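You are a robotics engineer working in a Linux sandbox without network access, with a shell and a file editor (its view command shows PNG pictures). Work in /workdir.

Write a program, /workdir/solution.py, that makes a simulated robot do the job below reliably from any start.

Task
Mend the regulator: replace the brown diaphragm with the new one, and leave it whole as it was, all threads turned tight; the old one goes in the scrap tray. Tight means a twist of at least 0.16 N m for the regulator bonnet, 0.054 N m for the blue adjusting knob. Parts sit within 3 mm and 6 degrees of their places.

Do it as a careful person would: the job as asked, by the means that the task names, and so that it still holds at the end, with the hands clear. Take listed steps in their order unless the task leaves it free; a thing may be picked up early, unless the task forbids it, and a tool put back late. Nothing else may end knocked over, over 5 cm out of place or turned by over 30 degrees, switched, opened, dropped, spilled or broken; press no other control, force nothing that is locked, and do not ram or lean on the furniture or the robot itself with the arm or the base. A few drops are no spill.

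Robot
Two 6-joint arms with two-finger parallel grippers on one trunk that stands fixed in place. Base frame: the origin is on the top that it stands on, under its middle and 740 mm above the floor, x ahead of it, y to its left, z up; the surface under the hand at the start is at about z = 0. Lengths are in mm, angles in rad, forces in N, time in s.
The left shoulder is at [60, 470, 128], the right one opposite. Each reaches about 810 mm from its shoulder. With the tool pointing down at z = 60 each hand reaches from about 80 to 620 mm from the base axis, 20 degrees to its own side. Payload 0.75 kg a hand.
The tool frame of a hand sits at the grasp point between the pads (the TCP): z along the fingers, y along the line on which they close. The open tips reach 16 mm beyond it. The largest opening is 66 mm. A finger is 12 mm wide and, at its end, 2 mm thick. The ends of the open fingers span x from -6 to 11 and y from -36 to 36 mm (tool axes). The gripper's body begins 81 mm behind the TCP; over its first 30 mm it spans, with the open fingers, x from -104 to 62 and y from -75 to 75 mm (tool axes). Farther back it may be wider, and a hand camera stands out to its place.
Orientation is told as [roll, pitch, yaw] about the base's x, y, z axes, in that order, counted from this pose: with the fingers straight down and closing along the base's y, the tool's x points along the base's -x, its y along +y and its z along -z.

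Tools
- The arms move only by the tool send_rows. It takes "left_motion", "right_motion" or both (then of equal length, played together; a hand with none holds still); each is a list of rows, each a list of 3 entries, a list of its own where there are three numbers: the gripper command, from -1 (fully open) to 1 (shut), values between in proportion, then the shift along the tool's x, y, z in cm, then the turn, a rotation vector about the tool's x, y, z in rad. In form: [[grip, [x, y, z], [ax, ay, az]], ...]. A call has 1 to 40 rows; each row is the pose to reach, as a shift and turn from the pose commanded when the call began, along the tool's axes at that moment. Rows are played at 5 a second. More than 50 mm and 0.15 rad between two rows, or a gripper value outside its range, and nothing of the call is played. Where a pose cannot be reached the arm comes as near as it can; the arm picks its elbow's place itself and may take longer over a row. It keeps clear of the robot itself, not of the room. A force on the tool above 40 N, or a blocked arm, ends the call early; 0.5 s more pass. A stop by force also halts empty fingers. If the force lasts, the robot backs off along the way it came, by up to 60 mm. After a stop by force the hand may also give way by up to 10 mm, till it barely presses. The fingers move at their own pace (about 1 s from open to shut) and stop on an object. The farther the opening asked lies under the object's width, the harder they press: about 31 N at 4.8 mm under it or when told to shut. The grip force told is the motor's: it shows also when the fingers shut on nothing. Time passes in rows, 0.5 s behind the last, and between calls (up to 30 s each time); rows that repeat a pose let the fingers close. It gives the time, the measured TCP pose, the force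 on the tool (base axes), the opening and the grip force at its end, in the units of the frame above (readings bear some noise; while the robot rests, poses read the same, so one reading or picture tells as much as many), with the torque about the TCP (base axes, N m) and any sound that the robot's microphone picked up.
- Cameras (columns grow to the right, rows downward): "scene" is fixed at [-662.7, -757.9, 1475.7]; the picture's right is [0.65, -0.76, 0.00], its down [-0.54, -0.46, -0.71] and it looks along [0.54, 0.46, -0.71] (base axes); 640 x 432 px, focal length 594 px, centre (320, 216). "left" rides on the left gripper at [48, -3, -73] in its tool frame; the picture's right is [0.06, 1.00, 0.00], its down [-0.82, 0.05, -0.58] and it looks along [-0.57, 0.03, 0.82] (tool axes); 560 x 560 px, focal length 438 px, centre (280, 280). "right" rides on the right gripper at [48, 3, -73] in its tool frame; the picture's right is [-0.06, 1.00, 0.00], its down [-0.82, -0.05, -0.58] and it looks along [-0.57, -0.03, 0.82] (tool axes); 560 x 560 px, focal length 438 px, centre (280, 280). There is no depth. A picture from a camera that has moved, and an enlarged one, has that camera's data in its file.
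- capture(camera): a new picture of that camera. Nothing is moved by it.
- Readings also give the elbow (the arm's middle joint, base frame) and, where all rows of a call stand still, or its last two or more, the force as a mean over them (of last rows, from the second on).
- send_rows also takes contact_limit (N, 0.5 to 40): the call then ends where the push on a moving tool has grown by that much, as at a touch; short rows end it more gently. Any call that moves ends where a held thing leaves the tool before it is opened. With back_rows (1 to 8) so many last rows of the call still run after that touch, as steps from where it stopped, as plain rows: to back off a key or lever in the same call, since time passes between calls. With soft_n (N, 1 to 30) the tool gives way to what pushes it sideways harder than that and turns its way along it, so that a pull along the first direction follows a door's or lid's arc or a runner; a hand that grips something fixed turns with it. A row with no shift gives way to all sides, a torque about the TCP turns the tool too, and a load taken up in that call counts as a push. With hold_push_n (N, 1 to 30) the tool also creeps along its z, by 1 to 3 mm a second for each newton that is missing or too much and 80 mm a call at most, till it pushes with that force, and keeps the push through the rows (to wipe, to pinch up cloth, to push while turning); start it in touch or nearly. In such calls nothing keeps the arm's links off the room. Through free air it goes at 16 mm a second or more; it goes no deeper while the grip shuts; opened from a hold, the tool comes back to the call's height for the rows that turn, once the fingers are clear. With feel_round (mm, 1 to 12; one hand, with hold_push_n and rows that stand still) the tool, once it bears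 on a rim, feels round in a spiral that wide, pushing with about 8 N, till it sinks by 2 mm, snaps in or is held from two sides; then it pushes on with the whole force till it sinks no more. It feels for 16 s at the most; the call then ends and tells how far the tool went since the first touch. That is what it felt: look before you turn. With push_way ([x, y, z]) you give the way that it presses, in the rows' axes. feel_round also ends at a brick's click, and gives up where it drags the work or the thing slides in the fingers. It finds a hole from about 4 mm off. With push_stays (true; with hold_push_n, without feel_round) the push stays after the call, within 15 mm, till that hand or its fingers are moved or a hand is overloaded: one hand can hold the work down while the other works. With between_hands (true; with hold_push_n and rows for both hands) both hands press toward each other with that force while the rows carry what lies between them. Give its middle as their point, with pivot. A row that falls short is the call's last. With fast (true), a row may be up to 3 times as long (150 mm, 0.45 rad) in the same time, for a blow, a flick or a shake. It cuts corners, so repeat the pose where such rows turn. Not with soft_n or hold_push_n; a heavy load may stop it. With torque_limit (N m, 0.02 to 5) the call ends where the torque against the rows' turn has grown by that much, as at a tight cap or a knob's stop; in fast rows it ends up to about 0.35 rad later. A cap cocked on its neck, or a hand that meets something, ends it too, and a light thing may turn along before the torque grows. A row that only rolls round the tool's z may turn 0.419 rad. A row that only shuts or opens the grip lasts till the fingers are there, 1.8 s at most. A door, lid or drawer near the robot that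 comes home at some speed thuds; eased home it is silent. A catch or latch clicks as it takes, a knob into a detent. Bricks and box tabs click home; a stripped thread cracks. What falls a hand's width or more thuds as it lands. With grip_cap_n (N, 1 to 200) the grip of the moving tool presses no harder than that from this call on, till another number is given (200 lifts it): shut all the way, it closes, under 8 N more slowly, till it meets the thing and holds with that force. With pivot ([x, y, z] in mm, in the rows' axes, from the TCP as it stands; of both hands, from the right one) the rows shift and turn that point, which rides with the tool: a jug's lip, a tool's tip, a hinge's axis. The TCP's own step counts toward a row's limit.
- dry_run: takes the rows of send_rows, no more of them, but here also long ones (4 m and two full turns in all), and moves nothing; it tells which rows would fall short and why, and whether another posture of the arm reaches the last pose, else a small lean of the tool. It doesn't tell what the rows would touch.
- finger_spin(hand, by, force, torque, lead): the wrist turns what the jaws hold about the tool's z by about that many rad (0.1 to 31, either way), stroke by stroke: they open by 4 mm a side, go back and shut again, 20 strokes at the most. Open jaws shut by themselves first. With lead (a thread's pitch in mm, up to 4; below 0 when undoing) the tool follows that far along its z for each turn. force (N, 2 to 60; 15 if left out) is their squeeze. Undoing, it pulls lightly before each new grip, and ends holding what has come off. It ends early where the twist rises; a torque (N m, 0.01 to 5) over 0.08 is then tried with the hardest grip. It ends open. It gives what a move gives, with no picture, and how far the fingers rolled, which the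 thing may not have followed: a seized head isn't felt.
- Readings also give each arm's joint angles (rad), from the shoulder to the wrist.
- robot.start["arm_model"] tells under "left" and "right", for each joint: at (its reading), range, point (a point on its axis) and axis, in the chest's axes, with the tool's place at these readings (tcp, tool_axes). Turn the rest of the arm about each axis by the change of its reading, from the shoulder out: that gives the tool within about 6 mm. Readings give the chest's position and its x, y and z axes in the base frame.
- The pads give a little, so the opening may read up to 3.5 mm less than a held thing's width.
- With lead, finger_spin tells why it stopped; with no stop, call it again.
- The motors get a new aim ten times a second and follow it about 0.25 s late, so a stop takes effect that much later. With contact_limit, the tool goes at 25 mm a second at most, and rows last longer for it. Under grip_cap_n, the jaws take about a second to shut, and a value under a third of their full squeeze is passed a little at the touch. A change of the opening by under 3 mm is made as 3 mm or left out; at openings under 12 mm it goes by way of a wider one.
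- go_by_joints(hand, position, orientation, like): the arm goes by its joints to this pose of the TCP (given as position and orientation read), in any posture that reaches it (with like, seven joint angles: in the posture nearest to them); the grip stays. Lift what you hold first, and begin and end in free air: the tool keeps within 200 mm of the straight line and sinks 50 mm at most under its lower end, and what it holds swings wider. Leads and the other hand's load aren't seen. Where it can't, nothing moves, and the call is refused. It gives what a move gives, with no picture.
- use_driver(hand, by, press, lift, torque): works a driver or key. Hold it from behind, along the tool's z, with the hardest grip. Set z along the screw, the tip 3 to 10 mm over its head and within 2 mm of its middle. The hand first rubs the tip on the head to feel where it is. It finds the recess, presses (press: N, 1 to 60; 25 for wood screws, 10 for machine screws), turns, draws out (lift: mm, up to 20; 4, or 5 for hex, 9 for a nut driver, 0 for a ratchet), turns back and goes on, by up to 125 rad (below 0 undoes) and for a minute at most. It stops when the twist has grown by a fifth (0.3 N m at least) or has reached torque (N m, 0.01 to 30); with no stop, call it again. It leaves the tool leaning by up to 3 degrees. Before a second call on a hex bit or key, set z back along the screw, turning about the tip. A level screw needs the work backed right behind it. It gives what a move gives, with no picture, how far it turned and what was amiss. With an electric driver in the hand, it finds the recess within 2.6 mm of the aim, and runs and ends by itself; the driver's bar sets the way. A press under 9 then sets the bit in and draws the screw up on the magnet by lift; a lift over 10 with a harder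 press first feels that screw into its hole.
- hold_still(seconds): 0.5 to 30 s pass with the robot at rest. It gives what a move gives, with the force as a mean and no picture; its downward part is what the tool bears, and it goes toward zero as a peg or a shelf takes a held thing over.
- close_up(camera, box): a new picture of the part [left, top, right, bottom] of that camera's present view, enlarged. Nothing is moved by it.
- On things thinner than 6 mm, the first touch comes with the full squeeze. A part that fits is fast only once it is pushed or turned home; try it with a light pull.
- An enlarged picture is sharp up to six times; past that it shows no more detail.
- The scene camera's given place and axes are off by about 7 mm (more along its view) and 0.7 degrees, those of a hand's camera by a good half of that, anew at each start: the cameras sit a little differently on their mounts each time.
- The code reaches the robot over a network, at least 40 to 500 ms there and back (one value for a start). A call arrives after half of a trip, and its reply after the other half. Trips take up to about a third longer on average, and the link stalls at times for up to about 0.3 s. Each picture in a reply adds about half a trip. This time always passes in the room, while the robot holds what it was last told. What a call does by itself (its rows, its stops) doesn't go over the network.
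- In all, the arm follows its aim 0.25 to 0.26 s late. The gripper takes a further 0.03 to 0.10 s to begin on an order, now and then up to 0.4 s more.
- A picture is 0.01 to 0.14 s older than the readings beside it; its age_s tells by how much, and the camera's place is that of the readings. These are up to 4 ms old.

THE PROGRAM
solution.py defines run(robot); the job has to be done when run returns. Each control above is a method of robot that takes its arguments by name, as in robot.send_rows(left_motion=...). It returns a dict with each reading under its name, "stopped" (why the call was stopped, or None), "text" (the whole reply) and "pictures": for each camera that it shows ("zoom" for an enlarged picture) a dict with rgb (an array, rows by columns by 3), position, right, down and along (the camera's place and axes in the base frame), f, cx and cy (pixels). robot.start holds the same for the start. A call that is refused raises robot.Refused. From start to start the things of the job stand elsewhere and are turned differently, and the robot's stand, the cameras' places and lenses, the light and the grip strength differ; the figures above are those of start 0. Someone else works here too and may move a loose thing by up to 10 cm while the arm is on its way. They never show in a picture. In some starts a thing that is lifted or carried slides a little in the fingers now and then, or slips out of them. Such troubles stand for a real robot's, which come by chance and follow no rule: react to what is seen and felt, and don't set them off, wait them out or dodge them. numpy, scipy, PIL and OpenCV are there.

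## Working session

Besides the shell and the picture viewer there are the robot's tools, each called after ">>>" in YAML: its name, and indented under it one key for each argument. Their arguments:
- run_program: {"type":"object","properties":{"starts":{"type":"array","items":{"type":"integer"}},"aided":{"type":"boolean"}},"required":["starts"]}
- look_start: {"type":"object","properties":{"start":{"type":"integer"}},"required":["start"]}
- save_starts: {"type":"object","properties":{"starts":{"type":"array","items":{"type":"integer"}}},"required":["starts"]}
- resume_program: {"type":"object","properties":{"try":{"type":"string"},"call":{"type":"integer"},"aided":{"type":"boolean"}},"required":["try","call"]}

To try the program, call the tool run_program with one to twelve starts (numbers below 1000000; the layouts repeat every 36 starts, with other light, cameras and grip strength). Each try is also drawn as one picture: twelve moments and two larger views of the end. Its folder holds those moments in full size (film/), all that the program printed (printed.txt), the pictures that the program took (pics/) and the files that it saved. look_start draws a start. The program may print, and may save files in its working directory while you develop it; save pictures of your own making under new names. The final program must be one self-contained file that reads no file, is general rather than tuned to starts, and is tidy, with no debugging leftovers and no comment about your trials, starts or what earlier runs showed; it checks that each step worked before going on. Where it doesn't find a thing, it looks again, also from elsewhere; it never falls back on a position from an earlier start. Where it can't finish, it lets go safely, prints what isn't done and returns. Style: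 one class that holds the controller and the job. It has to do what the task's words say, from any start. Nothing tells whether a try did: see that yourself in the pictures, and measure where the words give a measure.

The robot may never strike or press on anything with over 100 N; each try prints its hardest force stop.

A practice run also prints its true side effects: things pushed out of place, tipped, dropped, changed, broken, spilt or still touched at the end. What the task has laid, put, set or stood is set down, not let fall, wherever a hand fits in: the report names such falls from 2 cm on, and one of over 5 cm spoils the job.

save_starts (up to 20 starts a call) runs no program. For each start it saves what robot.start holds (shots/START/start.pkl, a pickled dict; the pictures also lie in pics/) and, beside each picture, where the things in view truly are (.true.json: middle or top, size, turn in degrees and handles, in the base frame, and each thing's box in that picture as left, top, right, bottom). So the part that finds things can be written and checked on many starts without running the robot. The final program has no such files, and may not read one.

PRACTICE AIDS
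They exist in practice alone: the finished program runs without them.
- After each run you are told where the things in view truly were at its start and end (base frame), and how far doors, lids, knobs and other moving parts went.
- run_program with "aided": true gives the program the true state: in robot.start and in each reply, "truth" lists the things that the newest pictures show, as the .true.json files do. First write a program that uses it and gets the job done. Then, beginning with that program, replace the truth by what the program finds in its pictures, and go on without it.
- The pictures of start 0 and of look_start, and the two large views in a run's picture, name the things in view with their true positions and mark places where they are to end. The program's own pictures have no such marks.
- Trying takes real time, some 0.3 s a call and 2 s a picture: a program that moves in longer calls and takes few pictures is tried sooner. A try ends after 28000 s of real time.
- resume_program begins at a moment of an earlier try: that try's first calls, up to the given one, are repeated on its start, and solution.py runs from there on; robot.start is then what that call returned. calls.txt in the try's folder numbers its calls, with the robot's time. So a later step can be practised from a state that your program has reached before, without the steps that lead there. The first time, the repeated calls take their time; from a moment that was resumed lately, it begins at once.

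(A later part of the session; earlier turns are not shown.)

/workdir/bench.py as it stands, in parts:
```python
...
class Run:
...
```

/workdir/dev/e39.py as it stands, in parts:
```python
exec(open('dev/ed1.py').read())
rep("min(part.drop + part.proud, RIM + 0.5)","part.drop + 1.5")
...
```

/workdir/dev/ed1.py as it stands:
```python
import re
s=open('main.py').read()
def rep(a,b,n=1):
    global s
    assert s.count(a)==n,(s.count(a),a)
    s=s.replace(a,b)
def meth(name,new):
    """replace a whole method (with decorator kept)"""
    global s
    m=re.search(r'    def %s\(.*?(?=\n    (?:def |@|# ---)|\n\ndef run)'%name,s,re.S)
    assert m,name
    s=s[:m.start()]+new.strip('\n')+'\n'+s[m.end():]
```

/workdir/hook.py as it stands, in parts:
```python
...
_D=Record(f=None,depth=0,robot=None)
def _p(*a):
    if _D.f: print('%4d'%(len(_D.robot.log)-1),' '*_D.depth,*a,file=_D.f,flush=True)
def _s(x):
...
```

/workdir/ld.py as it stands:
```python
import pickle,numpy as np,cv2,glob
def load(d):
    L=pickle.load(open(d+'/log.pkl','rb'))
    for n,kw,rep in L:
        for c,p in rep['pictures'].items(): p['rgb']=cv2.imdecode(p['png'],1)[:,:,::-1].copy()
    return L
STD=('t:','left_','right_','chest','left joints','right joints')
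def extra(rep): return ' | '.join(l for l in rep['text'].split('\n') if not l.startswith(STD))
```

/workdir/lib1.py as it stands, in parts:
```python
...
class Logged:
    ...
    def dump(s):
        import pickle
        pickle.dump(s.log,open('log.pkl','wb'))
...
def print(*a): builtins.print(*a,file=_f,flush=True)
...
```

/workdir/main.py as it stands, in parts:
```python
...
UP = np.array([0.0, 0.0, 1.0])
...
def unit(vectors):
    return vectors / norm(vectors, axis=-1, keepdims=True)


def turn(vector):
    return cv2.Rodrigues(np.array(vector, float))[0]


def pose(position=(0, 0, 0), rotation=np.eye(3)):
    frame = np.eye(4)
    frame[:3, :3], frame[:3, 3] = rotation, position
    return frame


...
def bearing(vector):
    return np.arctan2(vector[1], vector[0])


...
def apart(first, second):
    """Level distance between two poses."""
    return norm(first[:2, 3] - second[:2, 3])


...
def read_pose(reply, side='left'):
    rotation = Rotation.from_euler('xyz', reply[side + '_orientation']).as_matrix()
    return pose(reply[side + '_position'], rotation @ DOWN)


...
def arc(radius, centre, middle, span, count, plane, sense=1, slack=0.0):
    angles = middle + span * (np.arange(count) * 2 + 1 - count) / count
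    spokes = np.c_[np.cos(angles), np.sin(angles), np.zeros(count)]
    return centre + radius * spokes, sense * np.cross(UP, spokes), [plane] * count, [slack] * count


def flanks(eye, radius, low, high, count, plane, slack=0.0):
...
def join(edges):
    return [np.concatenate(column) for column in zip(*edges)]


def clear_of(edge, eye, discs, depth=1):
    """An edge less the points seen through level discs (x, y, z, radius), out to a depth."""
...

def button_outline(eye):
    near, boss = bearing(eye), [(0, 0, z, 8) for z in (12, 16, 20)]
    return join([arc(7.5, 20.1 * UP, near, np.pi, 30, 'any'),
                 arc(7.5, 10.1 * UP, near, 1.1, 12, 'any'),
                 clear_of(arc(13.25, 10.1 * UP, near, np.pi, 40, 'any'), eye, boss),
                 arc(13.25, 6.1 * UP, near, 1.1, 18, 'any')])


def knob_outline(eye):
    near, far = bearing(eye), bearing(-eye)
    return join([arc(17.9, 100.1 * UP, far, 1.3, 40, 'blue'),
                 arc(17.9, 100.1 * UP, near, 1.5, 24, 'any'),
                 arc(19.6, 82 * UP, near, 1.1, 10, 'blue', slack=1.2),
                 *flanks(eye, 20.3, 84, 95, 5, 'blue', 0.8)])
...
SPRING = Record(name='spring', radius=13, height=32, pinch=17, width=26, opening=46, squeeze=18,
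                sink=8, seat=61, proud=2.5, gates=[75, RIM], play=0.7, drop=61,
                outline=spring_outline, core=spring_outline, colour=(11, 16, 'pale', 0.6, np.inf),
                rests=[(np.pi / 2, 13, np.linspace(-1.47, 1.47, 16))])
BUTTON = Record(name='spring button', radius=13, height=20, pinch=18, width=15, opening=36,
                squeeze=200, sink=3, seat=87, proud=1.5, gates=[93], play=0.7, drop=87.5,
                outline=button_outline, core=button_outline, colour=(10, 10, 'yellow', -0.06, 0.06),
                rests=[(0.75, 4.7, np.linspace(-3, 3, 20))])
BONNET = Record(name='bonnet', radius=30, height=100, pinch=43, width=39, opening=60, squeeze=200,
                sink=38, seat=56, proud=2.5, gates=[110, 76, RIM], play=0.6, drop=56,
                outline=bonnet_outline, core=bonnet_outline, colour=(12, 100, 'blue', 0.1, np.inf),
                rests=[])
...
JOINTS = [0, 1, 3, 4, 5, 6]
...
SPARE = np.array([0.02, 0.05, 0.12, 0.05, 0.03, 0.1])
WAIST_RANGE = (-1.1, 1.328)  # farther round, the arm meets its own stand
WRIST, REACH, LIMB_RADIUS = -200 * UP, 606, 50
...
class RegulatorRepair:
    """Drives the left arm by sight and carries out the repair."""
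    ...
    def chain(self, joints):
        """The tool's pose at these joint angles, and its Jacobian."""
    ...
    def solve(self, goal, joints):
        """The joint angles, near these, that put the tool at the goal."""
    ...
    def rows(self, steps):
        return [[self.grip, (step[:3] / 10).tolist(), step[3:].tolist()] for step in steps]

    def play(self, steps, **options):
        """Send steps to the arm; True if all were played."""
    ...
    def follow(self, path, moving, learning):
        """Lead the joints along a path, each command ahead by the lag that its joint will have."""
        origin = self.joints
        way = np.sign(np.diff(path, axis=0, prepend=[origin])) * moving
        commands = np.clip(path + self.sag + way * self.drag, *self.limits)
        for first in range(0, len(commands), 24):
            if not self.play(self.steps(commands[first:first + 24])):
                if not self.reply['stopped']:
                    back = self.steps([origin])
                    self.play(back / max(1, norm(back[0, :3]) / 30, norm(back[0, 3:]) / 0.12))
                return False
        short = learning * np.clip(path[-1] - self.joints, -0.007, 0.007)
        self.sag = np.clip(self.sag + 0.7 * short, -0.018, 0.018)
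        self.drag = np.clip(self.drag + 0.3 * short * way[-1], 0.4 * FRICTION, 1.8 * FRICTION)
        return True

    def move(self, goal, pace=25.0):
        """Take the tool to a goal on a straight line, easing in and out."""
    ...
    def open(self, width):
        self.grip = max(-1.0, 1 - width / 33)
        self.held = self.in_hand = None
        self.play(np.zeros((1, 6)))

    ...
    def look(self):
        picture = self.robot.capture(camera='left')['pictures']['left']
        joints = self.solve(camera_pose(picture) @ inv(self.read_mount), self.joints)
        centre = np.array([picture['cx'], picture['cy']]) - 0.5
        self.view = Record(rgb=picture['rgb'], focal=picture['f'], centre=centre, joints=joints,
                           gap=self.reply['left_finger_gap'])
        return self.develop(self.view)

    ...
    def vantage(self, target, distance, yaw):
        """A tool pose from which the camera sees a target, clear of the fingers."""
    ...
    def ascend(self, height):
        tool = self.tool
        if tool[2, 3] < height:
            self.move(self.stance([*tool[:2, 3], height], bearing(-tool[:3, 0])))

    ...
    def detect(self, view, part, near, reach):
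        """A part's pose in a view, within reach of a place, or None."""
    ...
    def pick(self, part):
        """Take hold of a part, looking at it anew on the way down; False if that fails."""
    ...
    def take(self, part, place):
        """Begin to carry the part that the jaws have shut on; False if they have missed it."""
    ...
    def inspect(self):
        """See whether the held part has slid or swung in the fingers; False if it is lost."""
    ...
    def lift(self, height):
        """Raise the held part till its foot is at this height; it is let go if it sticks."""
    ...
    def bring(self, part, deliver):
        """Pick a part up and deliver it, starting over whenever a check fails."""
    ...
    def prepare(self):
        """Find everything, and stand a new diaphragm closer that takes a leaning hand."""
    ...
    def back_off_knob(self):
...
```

```bash
cd /workdir && cat > t31.py <<'EOF'
from bench import *
import sys
r=Run(sys.argv[1]);j=r.job;a,b=int(sys.argv[2]),int(sys.argv[3])
aim=read_pose(r.L[0][2]);prev=None
for i,(n,k,rep) in enumerate(r.L):
    if n=='send_rows' and 'left_motion' in k:
        row=k['left_motion'][-1];aim=aim@pose(np.array(row[1])*10,turn(row[2]))
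        if rep['stopped'] or 'as far as' in rep['text']: aim=read_pose(rep)
        q=j.solve(read_pose(rep),np.take(rep['left_joint angles'],JOINTS));c=j.solve(aim,q)
        if a<=i<=b: print(i,'q',(q*1e3).round(),'moved',((q-prev)*1e3).round(),'cmd-q',((c-q)*1e3).round(),'j2 %.3f'%rep['left_joint angles'][2])
        prev=q
print(j.limits)
EOF
python3 t31.py 042_start63 66 130
```

```text
67 q [1266.  618.  474.   44. 1902.  683.] moved [ 0.  1. 11. -6. -9.  2.] cmd-q [ -8.   6. -26.  14.  13.   3.] j2 0.000
69 q [1169.  952.  493.   70. 1403.  599.] moved [ -96.  335.   19.   26. -498.  -84.] cmd-q [ -4. -15.  23.  15. -16.  -3.] j2 0.000
70 q [1216. 1021.  520. -102. 1369.  663.] moved [  47.   69.   27. -172.  -34.   64.] cmd-q [  6. -11.  17.   4. -11.  10.] j2 0.000
72 q [1220. 1027.  490. -103. 1394.  663.] moved [  4.   6. -30.  -2.  25.  -0.] cmd-q [  4. -31.  47.  11. -28.   3.] j2 0.000
73 q [1223. 1031.  484. -102. 1399.  663.] moved [ 3.  4. -6.  1.  4.  0.] cmd-q [  4. -13.  18.   9.  -9.   2.] j2 0.000
74 q [1216. 1083.  476. -104. 1352.  671.] moved [ -6.  52.  -9.  -1. -47.   8.] cmd-q [ -3. -23.  40.  10. -28.   0.] j2 0.000
75 q [1217. 1083.  474. -100. 1353.  672.] moved [ 0. -0. -2.  3.  2.  0.] cmd-q [ -1. -12.   5.  14.   0.  -1.] j2 0.000
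76 q [1217. 1090.  458. -106. 1367.  672.] moved [  0.   7. -16.  -6.  14.   1.] cmd-q [ -1. -19.  32.   9. -21.  -1.] j2 0.000
77 q [1216. 1088.  480. -102. 1352.  671.] moved [ -1.  -2.  21.   4. -15.  -1.] cmd-q [ -0. -12.  -2.  16.   6.   1.] j2 0.000
78 q [1216. 1096.  432. -101. 1378.  671.] moved [  0.   8. -48.   1.  26.   0.] cmd-q [ -1. -21.  30.  16. -17.  -0.] j2 0.000
79 q [1216. 1113.  414. -100. 1384.  669.] moved [ -0.  17. -18.   1.   6.  -2.] cmd-q [ -1. -32.  49.  10. -26.   2.] j2 0.000
80 q [1223. 1034.  526. -104. 1363.  668.] moved [  7. -79. 112.  -4. -21.  -1.] cmd-q [  4. -52.  33.   6. -19.   1.] j2 0.000
81 q [1223. 1034.  524. -104. 1365.  668.] moved [ 0.  0. -1.  0.  1. -0.] cmd-q [  4. -52.  35.   6. -20.   1.] j2 0.000
83 q [1223. 1034.  488. -103. 1387.  658.] moved [  0.  -0. -36.   1.  22. -10.] cmd-q [  0. -11.  12.  11.  -4.   3.] j2 0.000
84 q [1114. 1029.  525.  204. 1367. -521.] moved [ -110.    -5.    37.   307.   -20. -1179.] cmd-q [ -3. -42.  21.  13. -12.  -2.] j2 0.000
85 q [1098. 1023.  541.  243. 1357. -679.] moved [ -15.   -6.   16.   39.   -9. -158.] cmd-q [ -3. -43.  23.  15. -13.  -7.] j2 0.000
87 q [1099. 1020.  523.  249. 1381. -687.] moved [  0.  -2. -18.   6.  23.  -8.] cmd-q [ -0. -42.  32.  15. -21.  -8.] j2 0.000
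88 q [1098. 1017.  517.  249. 1378. -689.] moved [-0. -4. -6. -0. -3. -2.] cmd-q [  0. -31.  21.  11. -19.   1.] j2 0.000
89 q [1109. 1080.  471.  235. 1348. -675.] moved [ 11.  64. -46. -14. -30.  15.] cmd-q [  3. -21.  36.  13. -26.  -3.] j2 0.000
90 q [1109. 1079.  497.  244. 1339. -680.] moved [-0. -1. 26.  9. -9. -5.] cmd-q [  0. -17.  11.  14.  -5.   2.] j2 0.000
91 q [1110. 1076.  478.  238. 1354. -677.] moved [  1.  -3. -19.  -6.  14.   2.] cmd-q [ -1. -15.  18.  14. -13.  -4.] j2 0.000
92 q [1101. 1032.  526.  243. 1370. -685.] moved [ -9. -44.  48.   5.  16.  -8.] cmd-q [ -4. -50.  33.  16. -12.  -5.] j2 0.000
93 q [1101. 1032.  525.  243. 1371. -685.] moved [-0.  0. -2. -0.  1.  0.] cmd-q [ -4. -50.  35.  16. -13.  -5.] j2 0.000
95 q [1101. 1032.  523.  245. 1377. -684.] moved [ 0. -0. -2.  2.  6.  0.] cmd-q [ -0.  -8. -11.  11.   6.   4.] j2 0.000
96 q [1210. 1036.  509.  -54. 1377.  498.] moved [ 109.    4.  -14. -299.    0. 1182.] cmd-q [  5. -48.  36.   3. -21.   9.] j2 0.000
97 q [1227. 1029.  529. -106. 1363.  669.] moved [ 17.  -7.  20. -51. -14. 172.] cmd-q [  3. -48.  29.  12. -16.   2.] j2 0.000
99 q [1226. 1021.  520. -108. 1384.  670.] moved [ -0.  -8. -10.  -2.  22.   0.] cmd-q [  0. -39.  27.  10. -17.  -2.] j2 0.000
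100 q [1226. 1020.  512. -106. 1383.  669.] moved [ 0. -2. -8.  2. -1. -1.] cmd-q [ -0. -34.  26.  11. -23.  -1.] j2 0.000
101 q [1217. 1080.  476. -101. 1339.  663.] moved [ -9.  60. -36.   4. -44.  -6.] cmd-q [ -4. -21.  37.  14. -23.  -4.] j2 0.000
102 q [1217. 1085.  487. -101. 1346.  663.] moved [-0.  5. 11.  0.  6.  1.] cmd-q [ -0. -23.  22.   7.  -4.  -2.] j2 0.000
103 q [1217. 1084.  458. -105. 1362.  662.] moved [ -0.  -1. -29.  -4.  17.  -1.] cmd-q [ -0. -17.  23.  10. -12.  -0.] j2 0.000
104 q [1225. 1028.  531. -106. 1368.  666.] moved [  8. -57.  73.  -1.   6.   4.] cmd-q [  3. -51.  34.  17. -20.   2.] j2 0.000
105 q [1225. 1026.  533. -106. 1368.  667.] moved [ 0. -1.  2. -0. -1.  0.] cmd-q [  2. -50.  32.  17. -19.   2.] j2 0.000
107 q [1225. 1040.  490. -101. 1391.  653.] moved [ -0.  13. -43.   6.  24. -14.] cmd-q [ -0. -19.  33.   8. -16.   6.] j2 0.000
108 q [1114. 1034.  514.  195. 1368. -516.] moved [ -111.    -5.    24.   296.   -23. -1169.] cmd-q [ -5. -49.  32.  21. -16.  -9.] j2 0.000
109 q [1097. 1019.  533.  239. 1358. -680.] moved [ -17.  -15.   19.   45.  -10. -164.] cmd-q [ -3. -42.  30.  18. -17.  -7.] j2 0.000
111 q [1098. 1020.  532.  246. 1369. -695.] moved [  0.   1.  -2.   7.  11. -15.] cmd-q [ -0. -42.  20.  20. -10.  -6.] j2 0.000
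112 q [1098. 1021.  504.  248. 1389. -690.] moved [  0.   1. -28.   2.  20.   5.] cmd-q [ -1. -43.  46.  19. -28.  -6.] j2 0.000
113 q [1108. 1078.  484.  241. 1333. -684.] moved [ 10.  56. -19.  -7. -55.   6.] cmd-q [  4. -20.  36.  10. -20.   3.] j2 0.000
114 q [1106. 1078.  502.  249. 1333. -684.] moved [-1.  0. 18.  8. -0. -0.] cmd-q [  1. -18.  10.  13.   2.  -1.] j2 0.000
115 q [1106. 1084.  456.  249. 1361. -680.] moved [ -0.   6. -46.  -0.  28.   4.] cmd-q [  0. -24.  42.  13. -23.  -6.] j2 0.000
116 q [1100. 1023.  533.  241. 1361. -691.] moved [ -6. -60.  76.  -8.  -0. -11.] cmd-q [ -3. -51.  36.  12. -16.  -1.] j2 0.000
117 q [1100. 1020.  539.  241. 1359. -692.] moved [-0. -4.  7.  0. -3. -1.] cmd-q [ -3. -47.  29.  11. -14.   0.] j2 0.000
119 q [1213. 1019.  541.  -64. 1359.  502.] moved [ 113.   -1.    1. -305.    0. 1194.] cmd-q [  2. -41.  17.  12. -10.   5.] j2 0.000
120 q [1225. 1009.  562. -101. 1347.  668.] moved [ 12. -10.  21. -37. -12. 165.] cmd-q [  6. -37.   8.   7.  -5.   5.] j2 0.000
122 q [1225. 1003.  570. -101. 1344.  668.] moved [-0. -5.  8. -0. -3.  0.] cmd-q [  1. -41.   7.   6.  -4.   1.] j2 0.000
123 q [1226. 1001.  561. -109. 1344.  669.] moved [ 1. -2. -9. -8. -0.  2.] cmd-q [  0. -45.  22.  12. -12.  -1.] j2 0.000
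124 q [1215. 1078.  494.  -97. 1331.  659.] moved [-11.  77. -67.  12. -13. -11.] cmd-q [ -1. -22.  35.  10. -17.   3.] j2 0.000
125 q [1215. 1083.  469.  -98. 1352.  658.] moved [  0.   6. -25.  -1.  22.  -0.] cmd-q [  1. -24.  32.  11. -11.   3.] j2 0.000
126 q [1215. 1087.  469.  -96. 1363.  659.] moved [-0.  3. -0.  2. 10.  1.] cmd-q [  2. -21.  28.   8. -15.   2.] j2 0.000
128 q [1215. 1094.  449.  -97. 1374.  658.] moved [ -0.   7. -19.  -0.  11.  -1.] cmd-q [  2. -29.  48.   9. -26.   3.] j2 0.000
130 q [1215. 1149.  308.  -93. 1465.  645.] moved [   0.   55. -142.    4.   91.  -13.] cmd-q [  1. -50.  94.  10. -52.   5.] j2 0.000
[[-1.1  -1.82  0.03 -3.05 -1.83 -3.05]
 [ 1.33  1.22  3.11  3.05  2.2   3.05]]
```

```bash
cd /workdir && cat > t32.py <<'EOF'
from bench import *
import sys,pickle
out={}
for d in sorted(glob.glob('runs/039*')+glob.glob('runs/04*')):
    r=Run(d[5:]);j=r.job
    aim=read_pose(r.L[0][2]);prev=None;rows=[];pc=None
    for i,(n,k,rep) in enumerate(r.L):
        if n=='send_rows' and 'left_motion' in k:
            row=k['left_motion'][-1];aim=aim@pose(np.array(row[1])*10,turn(row[2]))
            bad=bool(rep['stopped'] or 'as far as' in rep['text'])
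            if bad: aim=read_pose(rep)
            q=j.solve(read_pose(rep),np.take(rep['left_joint angles'],JOINTS));c=j.solve(aim,q)
            if prev is not None and not bad and len(k['left_motion'])>2 and len(k['left_motion'])<24 and len(k)==1:
                tool,J=j.chain(q);w=tool[:3,:3]@WRIST
                Jw=J[:3]+np.cross(J[3:].T,w).T
                rows.append([i,*q,*(q-prev),*(c-q),*Jw[2],rep['left_finger_gap'],tool[2,3]])
            prev=q
    out[d]=np.array(rows)
pickle.dump(out,open('sag.pkl','wb'))
EOF
python3 t32.py; cat > t33.py <<'EOF'
import pickle,numpy as np
np.set_printoptions(suppress=True,precision=1,linewidth=200)
for d,R in pickle.load(open('sag.pkl','rb')).items():
    s=d[5:]
    for jn in (1,2):
        mv=R[:,7+jn];e=R[:,13+jn]*1e3;lev=R[:,19+jn];ok=(abs(mv)>0.03)
        sg=np.sign(mv);l=(abs(lev)-300)/100
        A0=np.c_[np.ones(len(e)),sg][ok];A1=np.c_[np.ones(len(e)),sg,l,l*sg][ok]
        x0=np.linalg.lstsq(A0,e[ok],rcond=None)[0];x1=np.linalg.lstsq(A1,e[ok],rcond=None)[0]
        s+=' | j%d %s sd %.1f -> %s sd %.1f'%(jn,x0,np.std(A0@x0-e[ok]),x1,np.std(A1@x1-e[ok]))
    print(s)
EOF
python3 t33.py
```

```text
039_start64 | j1 [-6.4  9.2] sd 10.7 -> [-1.5  8.4 -7.5  2. ] sd 5.7 | j2 [3.3 6.8] sd 12.4 -> [  1.6   9.9 -22.4  30.7] sd 11.7
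039_start65 | j1 [-4.   6.7] sd 6.1 -> [-4.8  7.9 -5.9  2.6] sd 4.1 | j2 [-0.2  7.1] sd 7.1 -> [-0.5  7.7 -2.7  3.8] sd 7.1
039_start66 | j1 [-8.8  8.6] sd 7.4 -> [-7.3  9.  -6.3  1.5] sd 4.2 | j2 [-1.2  6.4] sd 7.7 -> [ -3.    7.4 -10.6   7.8] sd 7.4
039_start67 | j1 [-6.2  6.6] sd 7.6 -> [-6.5  7.7 -4.9  1. ] sd 6.3 | j2 [-0.2  7. ] sd 10.4 -> [ -3.8  10.5 -26.1  25.9] sd 9.1
039_start68 | j1 [-3.8  6.5] sd 8.0 -> [-6.1  8.3 -6.7  1.4] sd 5.9 | j2 [-0.1  6.9] sd 11.7 -> [ -5.1  10.7 -35.6  31.5] sd 9.8
039_start70 | j1 [-5.4  6.7] sd 5.5 -> [-5.6  7.7 -4.6  1.2] sd 3.3 | j2 [1.3 8.3] sd 6.0 -> [ 1.8  9.7 -0.8  7.3] sd 5.9
039_start71 | j1 [-5.2  6.5] sd 6.6 -> [-6.6  8.1 -6.3  2.3] sd 4.5 | j2 [-0.5  6.7] sd 8.9 -> [ -2.    9.  -13.3  16.1] sd 8.5
040_start72 | j1 [-5.7  6.3] sd 5.7 -> [-6.6  7.  -4.   1.4] sd 4.6 | j2 [-2.9  6.9] sd 5.0 -> [ -4.5   7.1 -10.    4.5] sd 4.8
040_start73 | j1 [-3.4  9. ] sd 8.5 -> [-1.5  8.7 -5.9  3.2] sd 5.4 | j2 [-0.8  6.5] sd 11.1 -> [-1.4  8.3 -7.7 13.3] sd 10.8
040_start75 | j1 [-4.7  7.3] sd 5.8 -> [-5.8  8.7 -5.8  2.3] sd 4.5 | j2 [-1.1  6.9] sd 5.9 -> [ -3.4   8.4 -16.2  13.4] sd 5.3
040_start76 | j1 [-7.1  7.2] sd 9.1 -> [-2.2  7.9 -7.3  1. ] sd 6.2 | j2 [2.7 5.2] sd 13.9 -> [ -1.5  10.5 -34.2  40.6] sd 12.1
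040_start77 | j1 [-5.4  7.7] sd 5.9 -> [-6.5  9.  -7.   1.4] sd 3.9 | j2 [-0.4  6.7] sd 7.1 -> [ -2.5   7.9 -13.1  10.1] sd 6.5
040_start78 | j1 [-4.8  6.6] sd 6.4 -> [-5.8  7.8 -5.8  3. ] sd 4.4 | j2 [-3.2  8.7] sd 4.7 -> [-3.4  8.9 -1.3  1. ] sd 4.7
040_start80 | j1 [-6.   6.4] sd 6.7 -> [-5.8  7.1 -3.9  2.2] sd 5.7 | j2 [-1.6  7. ] sd 5.2 -> [-2.3  6.4 -4.7 -2.9] sd 5.2
040_start81 | j1 [-5.9  7.5] sd 9.2 -> [-4.6  7.7 -5.6  3. ] sd 5.7 | j2 [1.1 7.8] sd 10.6 -> [  0.4  10.6 -17.5  28.9] sd 9.9
040_start82 | j1 [-8.1  7. ] sd 8.8 -> [-8.4  8.6 -6.6  2.3] sd 5.6 | j2 [-2.3  7.7] sd 9.6 -> [ -5.9  10.3 -29.   25.4] sd 8.4
041_start83 | j1 [-2.5  6.3] sd 6.1 -> [-7.4  9.4 -6.6  3.1] sd 4.0 | j2 [-1.4  8.7] sd 4.8 -> [-0.9  9.6  0.4  3.9] sd 4.8
041_start84 | j1 [-5.9  6.6] sd 6.8 -> [-7.6  8.9 -5.6  2.7] sd 2.8 | j2 [-2.8  8.1] sd 3.6 -> [-3.2  8.1 -2.6  0.5] sd 3.6
042_start63 | j1 [-10.5   7.9] sd 13.2 -> [-7.1  9.7 -8.4  2.1] sd 6.9 | j2 [4.2 4.5] sd 15.8 -> [ 6.6  5.2 11.3 -0.9] sd 15.6
042_start72 | j1 [-5.3  6.7] sd 5.6 -> [-7.5  8.3 -5.1  2.7] sd 3.9 | j2 [-0.9  7.1] sd 3.9 -> [-2.2  7.5 -7.5  4.6] sd 3.7
042_start80 | j1 [-6.4  7.2] sd 6.7 -> [-6.7  8.3 -5.4  1. ] sd 5.3 | j2 [0.3 8.2] sd 6.5 -> [ -1.4   9.4 -10.9   9.5] sd 6.2
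```

```bash
cd /workdir && cp main.py old/main_042.py && cat > dev/e43.py <<'EOF'
exec(open('dev/ed1.py').read())
rep('''def button_outline(eye):
    near, boss = bearing(eye), [(0, 0, z, 8) for z in (12, 16, 20)]
    return join([arc(7.5, 20.1 * UP, near, np.pi, 30, 'any'),
                 arc(7.5, 10.1 * UP, near, 1.1, 12, 'any'),
                 clear_of(arc(13.25, 10.1 * UP, near, np.pi, 40, 'any'), eye, boss),
                 arc(13.25, 6.1 * UP, near, 1.1, 18, 'any')])
''','''def button_outline(eye):
    """The rims and flanks of a stack of cylinders, less what the stack itself hides."""
    stack = np.array([(7, 0.1, 6.1), (13.25, 6.1, 10.1), (7.5, 10.1, 20.1)])
    edges = []
    for radius, low, high in stack:
        edges += [arc(radius, z * UP, 0, np.pi, int(3.5 * radius), 'any') for z in (low, high)]
        edges += flanks(eye, radius, low + 2, high - 1, int((high - low) / 2), 'any')
    edges = join(edges)
    rays = edges[0][:, None] + unit(eye - edges[0])[:, None] * np.arange(1, 28)[:, None]
    solid = np.interp(rays[..., 2], stack[:, 1:].ravel(), stack[:, 0].repeat(2), 0, 0)
    hidden = (norm(rays[..., :2], axis=2) < solid + 0.2).any(1)
    return [column[~hidden] for column in edges]
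''')
rep('''        commands = np.clip(path + self.sag + way * self.drag, *self.limits)
''','''        levers = [apart(self.chain(joints)[0] @ pose(WRIST), pose(self.shoulder)) for joints in path]
        load = np.outer(np.subtract(levers, 300), np.eye(6)[1])
        lead = self.sag + DROOP[0] * load + way * (self.drag + DROOP[1] * load)
        commands = np.clip(path + lead, *self.limits)
''')
rep('''WAIST_RANGE = ''','''DROOP = (-6e-5, 2e-5)  # what each mm of reach adds to the shoulder's sag and to its friction
WAIST_RANGE = ''')
open('main.py','w').write(s)
EOF
python3 dev/e43.py; cat t28.py; python3 t28.py b,041_start83,041_start84,042_start72,042_start80,042_start63
```

```text
import sys,importlib.util,numpy as np
if len(sys.argv)>2:
    sp=importlib.util.spec_from_file_location('main',sys.argv[2]);m=importlib.util.module_from_spec(sp);sys.modules['main']=m;sp.loader.exec_module(m)
from t27 import *
part={'b':BUTTON,'n':NEW,'o':BONNET,'s':SPRING}[sys.argv[1][0]]
F=RegulatorRepair.fit;S=[]
def fit(self,v,shape,*a,**k):
    f=F(self,v,shape,*a,**k)
    if shape is not regulator_outline: S.append((id(v),f.share,v))
    return f
RegulatorRepair.fit=fit
for n in sys.argv[1].split(',')[1:]:
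    S.clear();o=replay(n,part);best={}
    for k,s,v in S: best[k]=max(best.get(k,0),s)
    b=np.array(list(best.values()))
    dev=[];g=None
    for i,k,x in o:
        if k=='take': g=x
        if k=='insp': dev.append(np.r_[x[0]-g[0],x[1]-g[1]] if x else np.full(5,99))
    print(n,'share min/25/50',np.percentile(b,[0,25,50]),'fits',len(S),'none',sum(x is None for _,_,x in o),'dev max',abs(np.array(dev)).max(0)[[0,2,3]],'rms',np.sqrt((np.array(dev)**2).mean(0))[[0,2,3]])
041_start83 share min/25/50 [0.69 0.76 0.8 ] fits 149 none 0 dev max [0.2 0.3 0.8] rms [0.12 0.17 0.28]
041_start84 share min/25/50 [0.76 0.8  0.84] fits 19 none 0 dev max [0.1 0.3 0.6] rms [0.07 0.19 0.29]
042_start72 share min/25/50 [0.71 0.75 0.86] fits 67 none 0 dev max [0.3 2.3 1. ] rms [0.17 1.04 0.49]
042_start80 share min/25/50 [0.75 0.81 0.84] fits 43 none 0 dev max [0.1 0.2 0.2] rms [0.05 0.13 0.1 ]
042_start63 share min/25/50 [0.62 0.79 0.85] fits 62 none 0 dev max [0.1 1.3 0.5] rms [0.08 0.85 0.29]
```

```bash
cd /workdir && python3 t28.py b,041_start83,041_start84,042_start72,042_start80,042_start63 old/main_042.py; python3 t27.py >/dev/null
```

```text
041_start83 share min/25/50 [0.65 0.75 0.79] fits 130 none 0 dev max [0.2 0.4 0.7] rms [0.1  0.22 0.3 ]
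041_start84 share min/25/50 [0.68 0.76 0.8 ] fits 40 none 0 dev max [0.3 0.6 0.4] rms [0.19 0.31 0.22]
042_start72 share min/25/50 [0.66 0.74 0.79] fits 62 none 0 dev max [0.2 1.5 0.7] rms [0.1  0.89 0.46]
042_start80 share min/25/50 [0.67 0.77 0.81] fits 64 none 0 dev max [0.2 0.3 0.3] rms [0.08 0.14 0.2 ]
042_start63 share min/25/50 [0.65 0.77 0.84] fits 60 none 0 dev max [0.2 1.2 0.3] rms [0.11 0.85 0.22]
```

View /workdir/v/a.jpg

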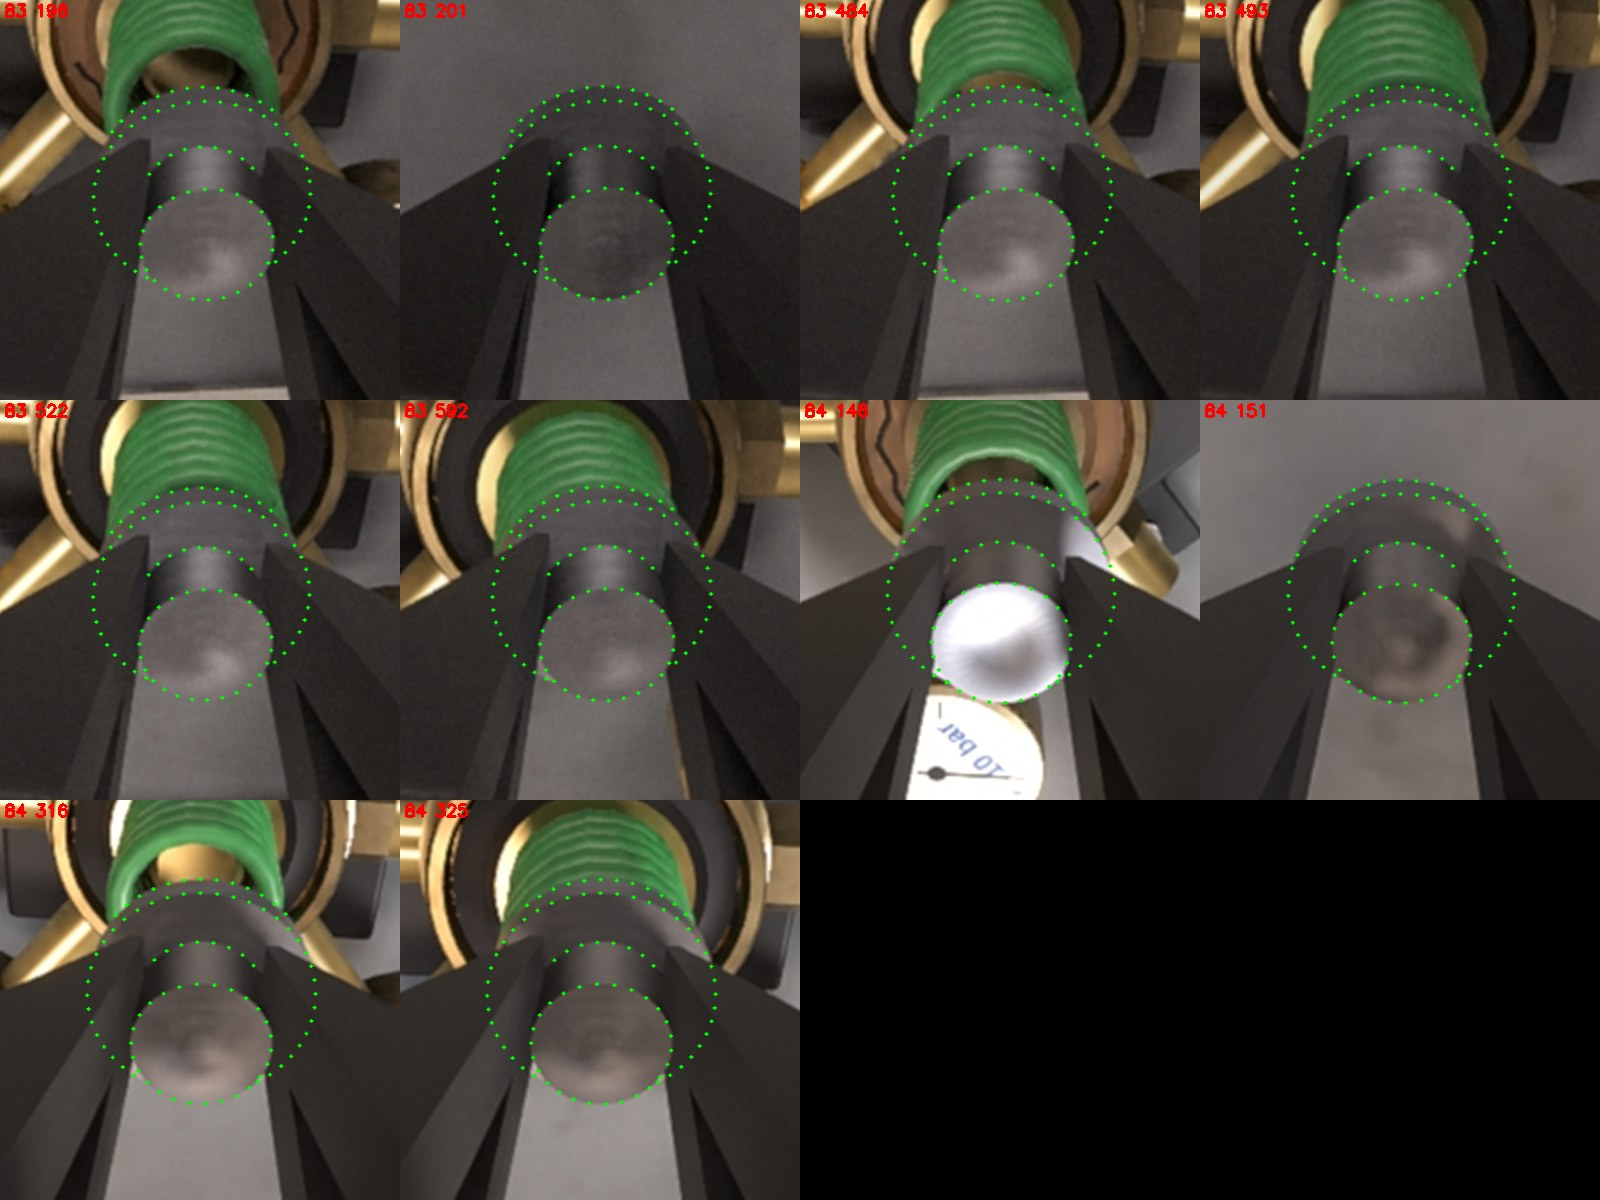

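```bash
cd /workdir && sed -i 's/< solid + 0.2).any(1)/< solid - 0.05).any(1)/' main.py && python3 t28.py b,041_start83,041_start84,042_start72,042_start80,042_start63 && cat > exp1.py <<'EOF'

# ---- experiment: drops and far views
def _true(job,name):
    for n,k,r in _D.robot.log[::-1]:
        for t in r.get('truth',[]):
            if t['name']==name and 'centre' in t: return t['centre'],t.get('tilt')
def _loosen(job,part):
    job.grip=1-(part.width+6)/33;job.play(np.zeros((1,6)));job.open(part.opening)
def _far(job,part,c):
    rng=np.random.default_rng(len(_D.robot.log))
    job.ascend(260)
    for yaw in (0,1.2,-1.2):
        p=np.r_[np.array(c[:2])+rng.uniform(-50,50,2),0]
        if job.move(job.vantage(p,rng.uniform(330,420),bearing(p-job.shoulder)+yaw)):
            job.look();_p('FAR',part.name)
def _exp(job):
    rng=np.random.default_rng(int(abs(job.aim[1,3])*10))
    job.prepare();job.back_off_knob();job.bring(BONNET,job.park)
    TN={'spring':'green spring','spring button':'spring button'}
    def drop(part,h,where):
        for _ in range(3):
            if job.pick(part): break
        else: return False
        job.inspect();job.lift(h);job.inspect();p=job.tool@job.in_hand
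        _loosen(job,part);job.ascend(job.tool[2,3]+30);f=job.detect(job.look(),part,p,40)
        t=_true(job,TN[part.name]);print(part.name,where,h,'from',p[:3,3].round(),'true',t,'seen',None if f is None else _s(f))
        job.places[part.name]=p if f is None else f
        return t[1]<10
    for h in (110,125,140):
        if not drop(BUTTON,h,'over spring'): break
    job.bring(BUTTON,job.park)
    for h in (100,115):
        if not drop(SPRING,h,'over regulator'): break
    job.bring(SPRING,job.park)
    for part in (BUTTON,SPRING): _far(job,part,job.places[part.name][:3,3])
    for part in (SPRING,BUTTON):
        for h in (25,40,55,55):
            if not drop(part,h,'over table'):
                _far(job,part,_true(job,TN[part.name])[0]);break
RegulatorRepair.run=_exp
EOF
cat main.py hook.py exp1.py > solution.py; python3 -c "import solution"
```

```text
041_start83 share min/25/50 [0.68 0.75 0.8 ] fits 173 none 0 dev max [0.2 0.4 0.7] rms [0.12 0.21 0.27]
041_start84 share min/25/50 [0.75 0.79 0.82] fits 17 none 0 dev max [0.1 0.4 0.6] rms [0.05 0.22 0.32]
042_start72 share min/25/50 [0.69 0.72 0.82] fits 66 none 0 dev max [0.3 1.5 0.7] rms [0.17 0.8  0.35]
042_start80 share min/25/50 [0.7  0.78 0.83] fits 60 none 0 dev max [0.2 0.2 0.1] rms [0.09 0.12 0.08]
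042_start63 share min/25/50 [0.58 0.79 0.82] fits 63 none 0 dev max [0.1 1.2 0.5] rms [0.08 0.84 0.26]
```

>>> run_program:
  starts: [1,4,10,17]
  aided: true

```text
start 1: the program ran to its end; ended at 837 s after 434 calls; force stops 0; side effects: none; picture: runs/043_start1/film.png
truly, at the start (base frame, mm): new diaphragm middle [147.0, 52.0, 9.0], turned -131.0 degrees; regulator bonnet middle [250.0, 70.0, 84.0], turned -90.0 degrees; blue adjusting knob middle [250.0, 70.0, 129.0], turned -90.0 degrees; scrap tray top [314.0, -83.0, 4.0], turned -82.0 degrees; scrap tray middle [314.0, -83.0, 15.0], turned -82.0 degrees; leaflet middle [513.0, 117.0, 133.0], turned -95.0 degrees; work gloves middle [518.0, 476.0, 13.0], turned -170.0 degrees
truly, at the end (base frame, mm): new diaphragm middle [147.0, 52.0, 9.0], turned -131.0 degrees; green spring middle [302.0, 285.0, 13.0], turned -65.0 degrees; spring button middle [310.0, 238.0, 10.0], turned -169.0 degrees; regulator bonnet middle [162.0, 241.0, 32.0], turned 65.0 degrees; blue adjusting knob middle [162.0, 241.0, 80.0], turned 64.0 degrees; brown diaphragm middle [250.0, 71.0, 66.0], turned -89.0 degrees; scrap tray top [314.0, -83.0, 4.0], turned -82.0 degrees; red hose middle [275.0, -537.0, 5.0]; red hose plug middle [368.0, -465.0, 9.0], turned -90.0 degrees; blue hose plug middle [368.0, -405.0, 9.0], turned -90.0 degrees; red hose plug middle [368.0, -610.0, 9.0], turned -90.0 degrees; work gloves middle [518.0, 476.0, 13.0], turned -170.0 degrees
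spring button over spring 110 from [252.  72. 111.] true ([250.0, 70.0, 97.0], 0) seen <[251.6  71.   86.4] t0.0 y0>
spring button over spring 125 from [252.  72. 124.] true ([251.0, 70.0, 97.0], 0) seen <[252.3  71.2  86.5] t0.0 y0>
spring button over spring 140 from [254.  71. 139.] true ([250.0, 70.0, 97.0], 0) seen <[251.6  71.2  86.5] t0.0 y0>
spring over regulator 100 from [254.  71. 101.] true ([249.0, 70.0, 77.0], 0) seen <[250.5  71.6  60.5] t0.0 y0>
spring over regulator 115 from [249.  72. 115.] true ([249.0, 71.0, 77.0], 0) seen <[250.4  71.4  60.4] t0.0 y0>
spring over table 25 from [340. 300.  25.] true ([340.0, 299.0, 16.0], 0) seen <[340.5 300.6  -1.6] t1.0 y0>
spring over table 40 from [340. 300.  39.] true ([341.0, 304.0, 16.0], 0) seen <[341.6 305.   -1.8] t0.4 y0>
spring over table 55 from [340. 305.  54.] true ([302.0, 285.0, 13.0], 90) seen <[316.4 293.8  13.2] t88.5 y-62>
spring button over table 25 from [301. 237.  26.] true ([310.0, 238.0, 10.0], 0) seen None
Traceback (most recent call last):
  File "solution.py", line 1507, in run
    try: job.run()
         ~~~~~~~^^
  File "solution.py", line 1549, in _exp
    if not drop(part,h,'over table'):
           ~~~~^^^^^^^^^^^^^^^^^^^^^
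  File "solution.py", line 1533, in drop
    if job.pick(part): break
       ~~~~~~~~^^^^^^
  File "solution.py", line 1487, in g
    try: r=f(self,*a,**k)
           ~^^^^^^^^^^^^^
  File "solution.py", line 1103, in pick
    self.relocate(part)
    ~~~~~~~~~~~~~^^^^^^
  File "solution.py", line 1487, in g
    try: r=f(self,*a,**k)
           ~^^^^^^^^^^^^^
  File "solution.py", line 1026, in relocate
    self.search(part)
    ~~~~~~~~~~~^^^^^^
  File "solution.py", line 1487, in g
    try: r=f(self,*a,**k)
           ~^^^^^^^^^^^^^
  File "solution.py", line 1013, in search
    raise RuntimeError(f'the {part.name} was not found')
RuntimeError: the spring button was not found
calls 435 t 836.5 cpu 115

start 4: the program ran to its end; ended at 589 s after 257 calls; force stops 0; side effects: none; picture: runs/043_start4/film.png
truly, at the start (base frame, mm): new diaphragm middle [342.0, -29.0, 9.0], turned 39.0 degrees; regulator bonnet middle [300.0, 120.0, 84.0], turned -90.0 degrees; blue adjusting knob middle [300.0, 120.0, 129.0], turned -90.0 degrees; scrap tray top [218.0, -81.0, 4.0], turned -68.0 degrees; scrap tray middle [218.0, -81.0, 15.0], turned -68.0 degrees; leaflet middle [629.0, 160.0, 133.0], turned -90.0 degrees; work gloves middle [568.0, 526.0, 13.0], turned -170.0 degrees; blue hose plug middle [418.0, -355.0, 9.0], turned -90.0 degrees
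truly, at the end (base frame, mm): new diaphragm middle [342.0, -29.0, 9.0], turned 39.0 degrees; green spring middle [300.0, 121.0, 77.0], turned -88.0 degrees; spring button middle [186.0, -15.0, 10.0], turned 98.0 degrees; regulator bonnet middle [175.0, 215.0, 32.0], turned -21.0 degrees; blue adjusting knob middle [175.0, 215.0, 80.0], turned -22.0 degrees; brown diaphragm middle [300.0, 120.0, 66.0], turned -90.0 degrees; scrap tray top [218.0, -83.0, 4.0], turned -68.0 degrees; red hose middle [325.0, -487.0, 5.0]; red hose plug middle [418.0, -415.0, 9.0], turned -90.0 degrees; red hose plug middle [418.0, -560.0, 9.0], turned -90.0 degrees; blue hose plug middle [418.0, -355.0, 9.0], turned -90.0 degrees
spring button over spring 110 from [295. 115. 110.] true ([301.0, 120.0, 97.0], 0) seen <[294.9 114.6  86.9] t0.0 y0>
spring button over spring 125 from [295. 115. 124.] true ([243.0, 45.0, 10.0], 0) seen None
spring button over spring 140 from [236.  42. 140.] true ([186.0, -15.0, 10.0], 0) seen None
Traceback (most recent call last):
  File "solution.py", line 1507, in run
    try: job.run()
         ~~~~~~~^^
  File "solution.py", line 1542, in _exp
    job.bring(BUTTON,job.park)
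    ~~~~~~~~~^^^^^^^^^^^^^^^^^
  File "solution.py", line 1487, in g
    try: r=f(self,*a,**k)
           ~^^^^^^^^^^^^^
  File "solution.py", line 1287, in bring
    if not (self.unscrew_bonnet() if screwed else self.pick(part)):
                                                  ~~~~~~~~~^^^^^^
  File "solution.py", line 1487, in g
    try: r=f(self,*a,**k)
           ~^^^^^^^^^^^^^
  File "solution.py", line 1103, in pick
    self.relocate(part)
    ~~~~~~~~~~~~~^^^^^^
  File "solution.py", line 1487, in g
    try: r=f(self,*a,**k)
           ~^^^^^^^^^^^^^
  File "solution.py", line 1026, in relocate
    self.search(part)
    ~~~~~~~~~~~^^^^^^
  File "solution.py", line 1487, in g
    try: r=f(self,*a,**k)
           ~^^^^^^^^^^^^^
  File "solution.py", line 1013, in search
    raise RuntimeError(f'the {part.name} was not found')
RuntimeError: the spring button was not found
calls 258 t 588.8 cpu 120

start 10: the program ran to its end; ended at 763 s after 391 calls; force stops 0; side effects: none; picture: runs/043_start10/film.png
truly, at the start (base frame, mm): new diaphragm middle [148.0, 179.0, 9.0], turned 34.0 degrees; regulator bonnet middle [250.0, 170.0, 84.0], turned -90.0 degrees; blue adjusting knob middle [250.0, 170.0, 129.0], turned -90.0 degrees; scrap tray top [298.0, -147.0, 4.0], turned -107.0 degrees; leaflet middle [439.0, 195.0, 133.0], turned -99.0 degrees; red hose middle [275.0, -437.0, 5.0]; red hose plug middle [368.0, -510.0, 9.0], turned -90.0 degrees; red hose plug middle [368.0, -365.0, 9.0], turned -90.0 degrees; blue hose plug middle [368.0, -305.0, 9.0], turned -90.0 degrees; work gloves middle [518.0, 576.0, 13.0], turned -170.0 degrees; hose chart middle [630.0, -600.0, 148.0], turned -90.0 degrees
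truly, at the end (base frame, mm): new diaphragm middle [148.0, 179.0, 9.0], turned 34.0 degrees; green spring middle [213.0, 11.0, 13.0], turned -165.0 degrees; spring button middle [263.0, 386.0, 12.0], turned -113.0 degrees; regulator bonnet middle [229.0, 330.0, 32.0], turned -61.0 degrees; blue adjusting knob middle [229.0, 330.0, 80.0], turned -62.0 degrees; brown diaphragm middle [250.0, 169.0, 66.0], turned -90.0 degrees; scrap tray top [298.0, -147.0, 4.0], turned -107.0 degrees; red hose middle [275.0, -437.0, 5.0]; red hose plug middle [368.0, -510.0, 9.0], turned -90.0 degrees; red hose plug middle [368.0, -365.0, 9.0], turned -90.0 degrees; blue hose plug middle [368.0, -305.0, 9.0], turned -90.0 degrees; hose chart middle [630.0, -600.0, 148.0], turned -90.0 degrees; work gloves middle [518.0, 576.0, 13.0], turned -170.0 degrees
spring button over spring 110 from [251. 174. 109.] true ([250.0, 170.0, 97.0], 0) seen <[250.9 172.2  87. ] t0.0 y0>
spring button over spring 125 from [250. 172. 125.] true ([250.0, 170.0, 97.0], 0) seen <[249.3 172.5  87. ] t0.0 y0>
spring button over spring 140 from [250. 173. 140.] true ([252.0, 170.0, 97.0], 0) seen <[252.6 172.7  87.8] t0.4 y1>
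spring over regulator 100 from [252. 174. 100.] true ([250.0, 169.0, 77.0], 0) seen <[250.8 171.6  61.3] t0.0 y0>
spring over regulator 115 from [250. 171. 114.] true ([249.0, 170.0, 77.0], 0) seen <[249.1 171.7  61.1] t0.0 y0>
spring over table 25 from [220. -27.  24.] true ([218.0, -24.0, 16.0], 0) seen <[218.8 -21.5  -0.8] t0.4 y0>
spring over table 40 from [220. -23.  40.] true ([223.0, -24.0, 16.0], 0) seen <[224.  -21.5  -1.1] t0.3 y0>
spring over table 55 from [225. -23.  54.] true ([213.0, 11.0, 13.0], 90) seen None
spring button over table 25 from [265. 455.  24.] true ([265.0, 439.0, 12.0], 43) seen <[264.8 447.6   4.4] t43.1 y2>
calls 392 t 762.8 cpu 21

start 17: the program ran to its end; ended at 607 s after 230 calls; force stops 0; side effects: none; picture: runs/043_start17/film.png
truly, at the start (base frame, mm): new diaphragm middle [15.0, 186.0, 9.0], turned 165.0 degrees; regulator bonnet middle [150.0, 320.0, 84.0], turned -90.0 degrees; blue adjusting knob middle [150.0, 320.0, 129.0], turned -90.0 degrees; scrap tray top [166.0, 94.0, 4.0], turned -166.0 degrees; leaflet middle [354.0, 363.0, 133.0], turned -88.0 degrees; hose chart middle [530.0, -450.0, 148.0], turned -90.0 degrees; red hose plug middle [268.0, -360.0, 9.0], turned -90.0 degrees; red hose middle [175.0, -287.0, 5.0]; red hose plug middle [268.0, -215.0, 9.0], turned -90.0 degrees; blue hose plug middle [268.0, -155.0, 9.0], turned -90.0 degrees
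truly, at the end (base frame, mm): new diaphragm middle [15.0, 186.0, 9.0], turned 165.0 degrees; green spring middle [150.0, 320.0, 77.0], turned -90.0 degrees; spring button middle [143.0, 313.0, 104.0], turned -75.0 degrees; regulator bonnet middle [190.0, 661.0, 32.0], turned 80.0 degrees; blue adjusting knob middle [190.0, 661.0, 80.0], turned 79.0 degrees; brown diaphragm middle [150.0, 320.0, 66.0], turned -90.0 degrees; scrap tray top [166.0, 94.0, 4.0], turned -166.0 degrees; hose chart middle [530.0, -450.0, 148.0], turned -90.0 degrees; red hose plug middle [268.0, -360.0, 9.0], turned -90.0 degrees; leaflet middle [354.0, 363.0, 133.0], turned -88.0 degrees; work gloves middle [418.0, 726.0, 13.0], turned -170.0 degrees; red hose middle [175.0, -287.0, 5.0]; red hose plug middle [268.0, -215.0, 9.0], turned -90.0 degrees; blue hose plug middle [268.0, -155.0, 9.0], turned -90.0 degrees
spring button over spring 110 from [147. 314. 110.] true ([150.0, 320.0, 97.0], 0) seen <[146.9 315.   86.6] t0.0 y0>
spring button over spring 125 from [149. 316. 125.] true ([143.0, 313.0, 104.0], 59) seen None
Traceback (most recent call last):
  File "solution.py", line 1507, in run
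    try: job.run()
         ~~~~~~~^^
  File "solution.py", line 1542, in _exp
    job.bring(BUTTON,job.park)
    ~~~~~~~~~^^^^^^^^^^^^^^^^^
  File "solution.py", line 1487, in g
    try: r=f(self,*a,**k)
           ~^^^^^^^^^^^^^
  File "solution.py", line 1287, in bring
    if not (self.unscrew_bonnet() if screwed else self.pick(part)):
                                                  ~~~~~~~~~^^^^^^
  File "solution.py", line 1487, in g
    try: r=f(self,*a,**k)
           ~^^^^^^^^^^^^^
  File "solution.py", line 1103, in pick
    self.relocate(part)
    ~~~~~~~~~~~~~^^^^^^
  File "solution.py", line 1487, in g
    try: r=f(self,*a,**k)
           ~^^^^^^^^^^^^^
  File "solution.py", line 1026, in relocate
    self.search(part)
    ~~~~~~~~~~~^^^^^^
  File "solution.py", line 1487, in g
    try: r=f(self,*a,**k)
           ~^^^^^^^^^^^^^
  File "solution.py", line 1013, in search
    raise RuntimeError(f'the {part.name} was not found')
RuntimeError: the spring button was not found
calls 231 t 606.8 cpu 112
```

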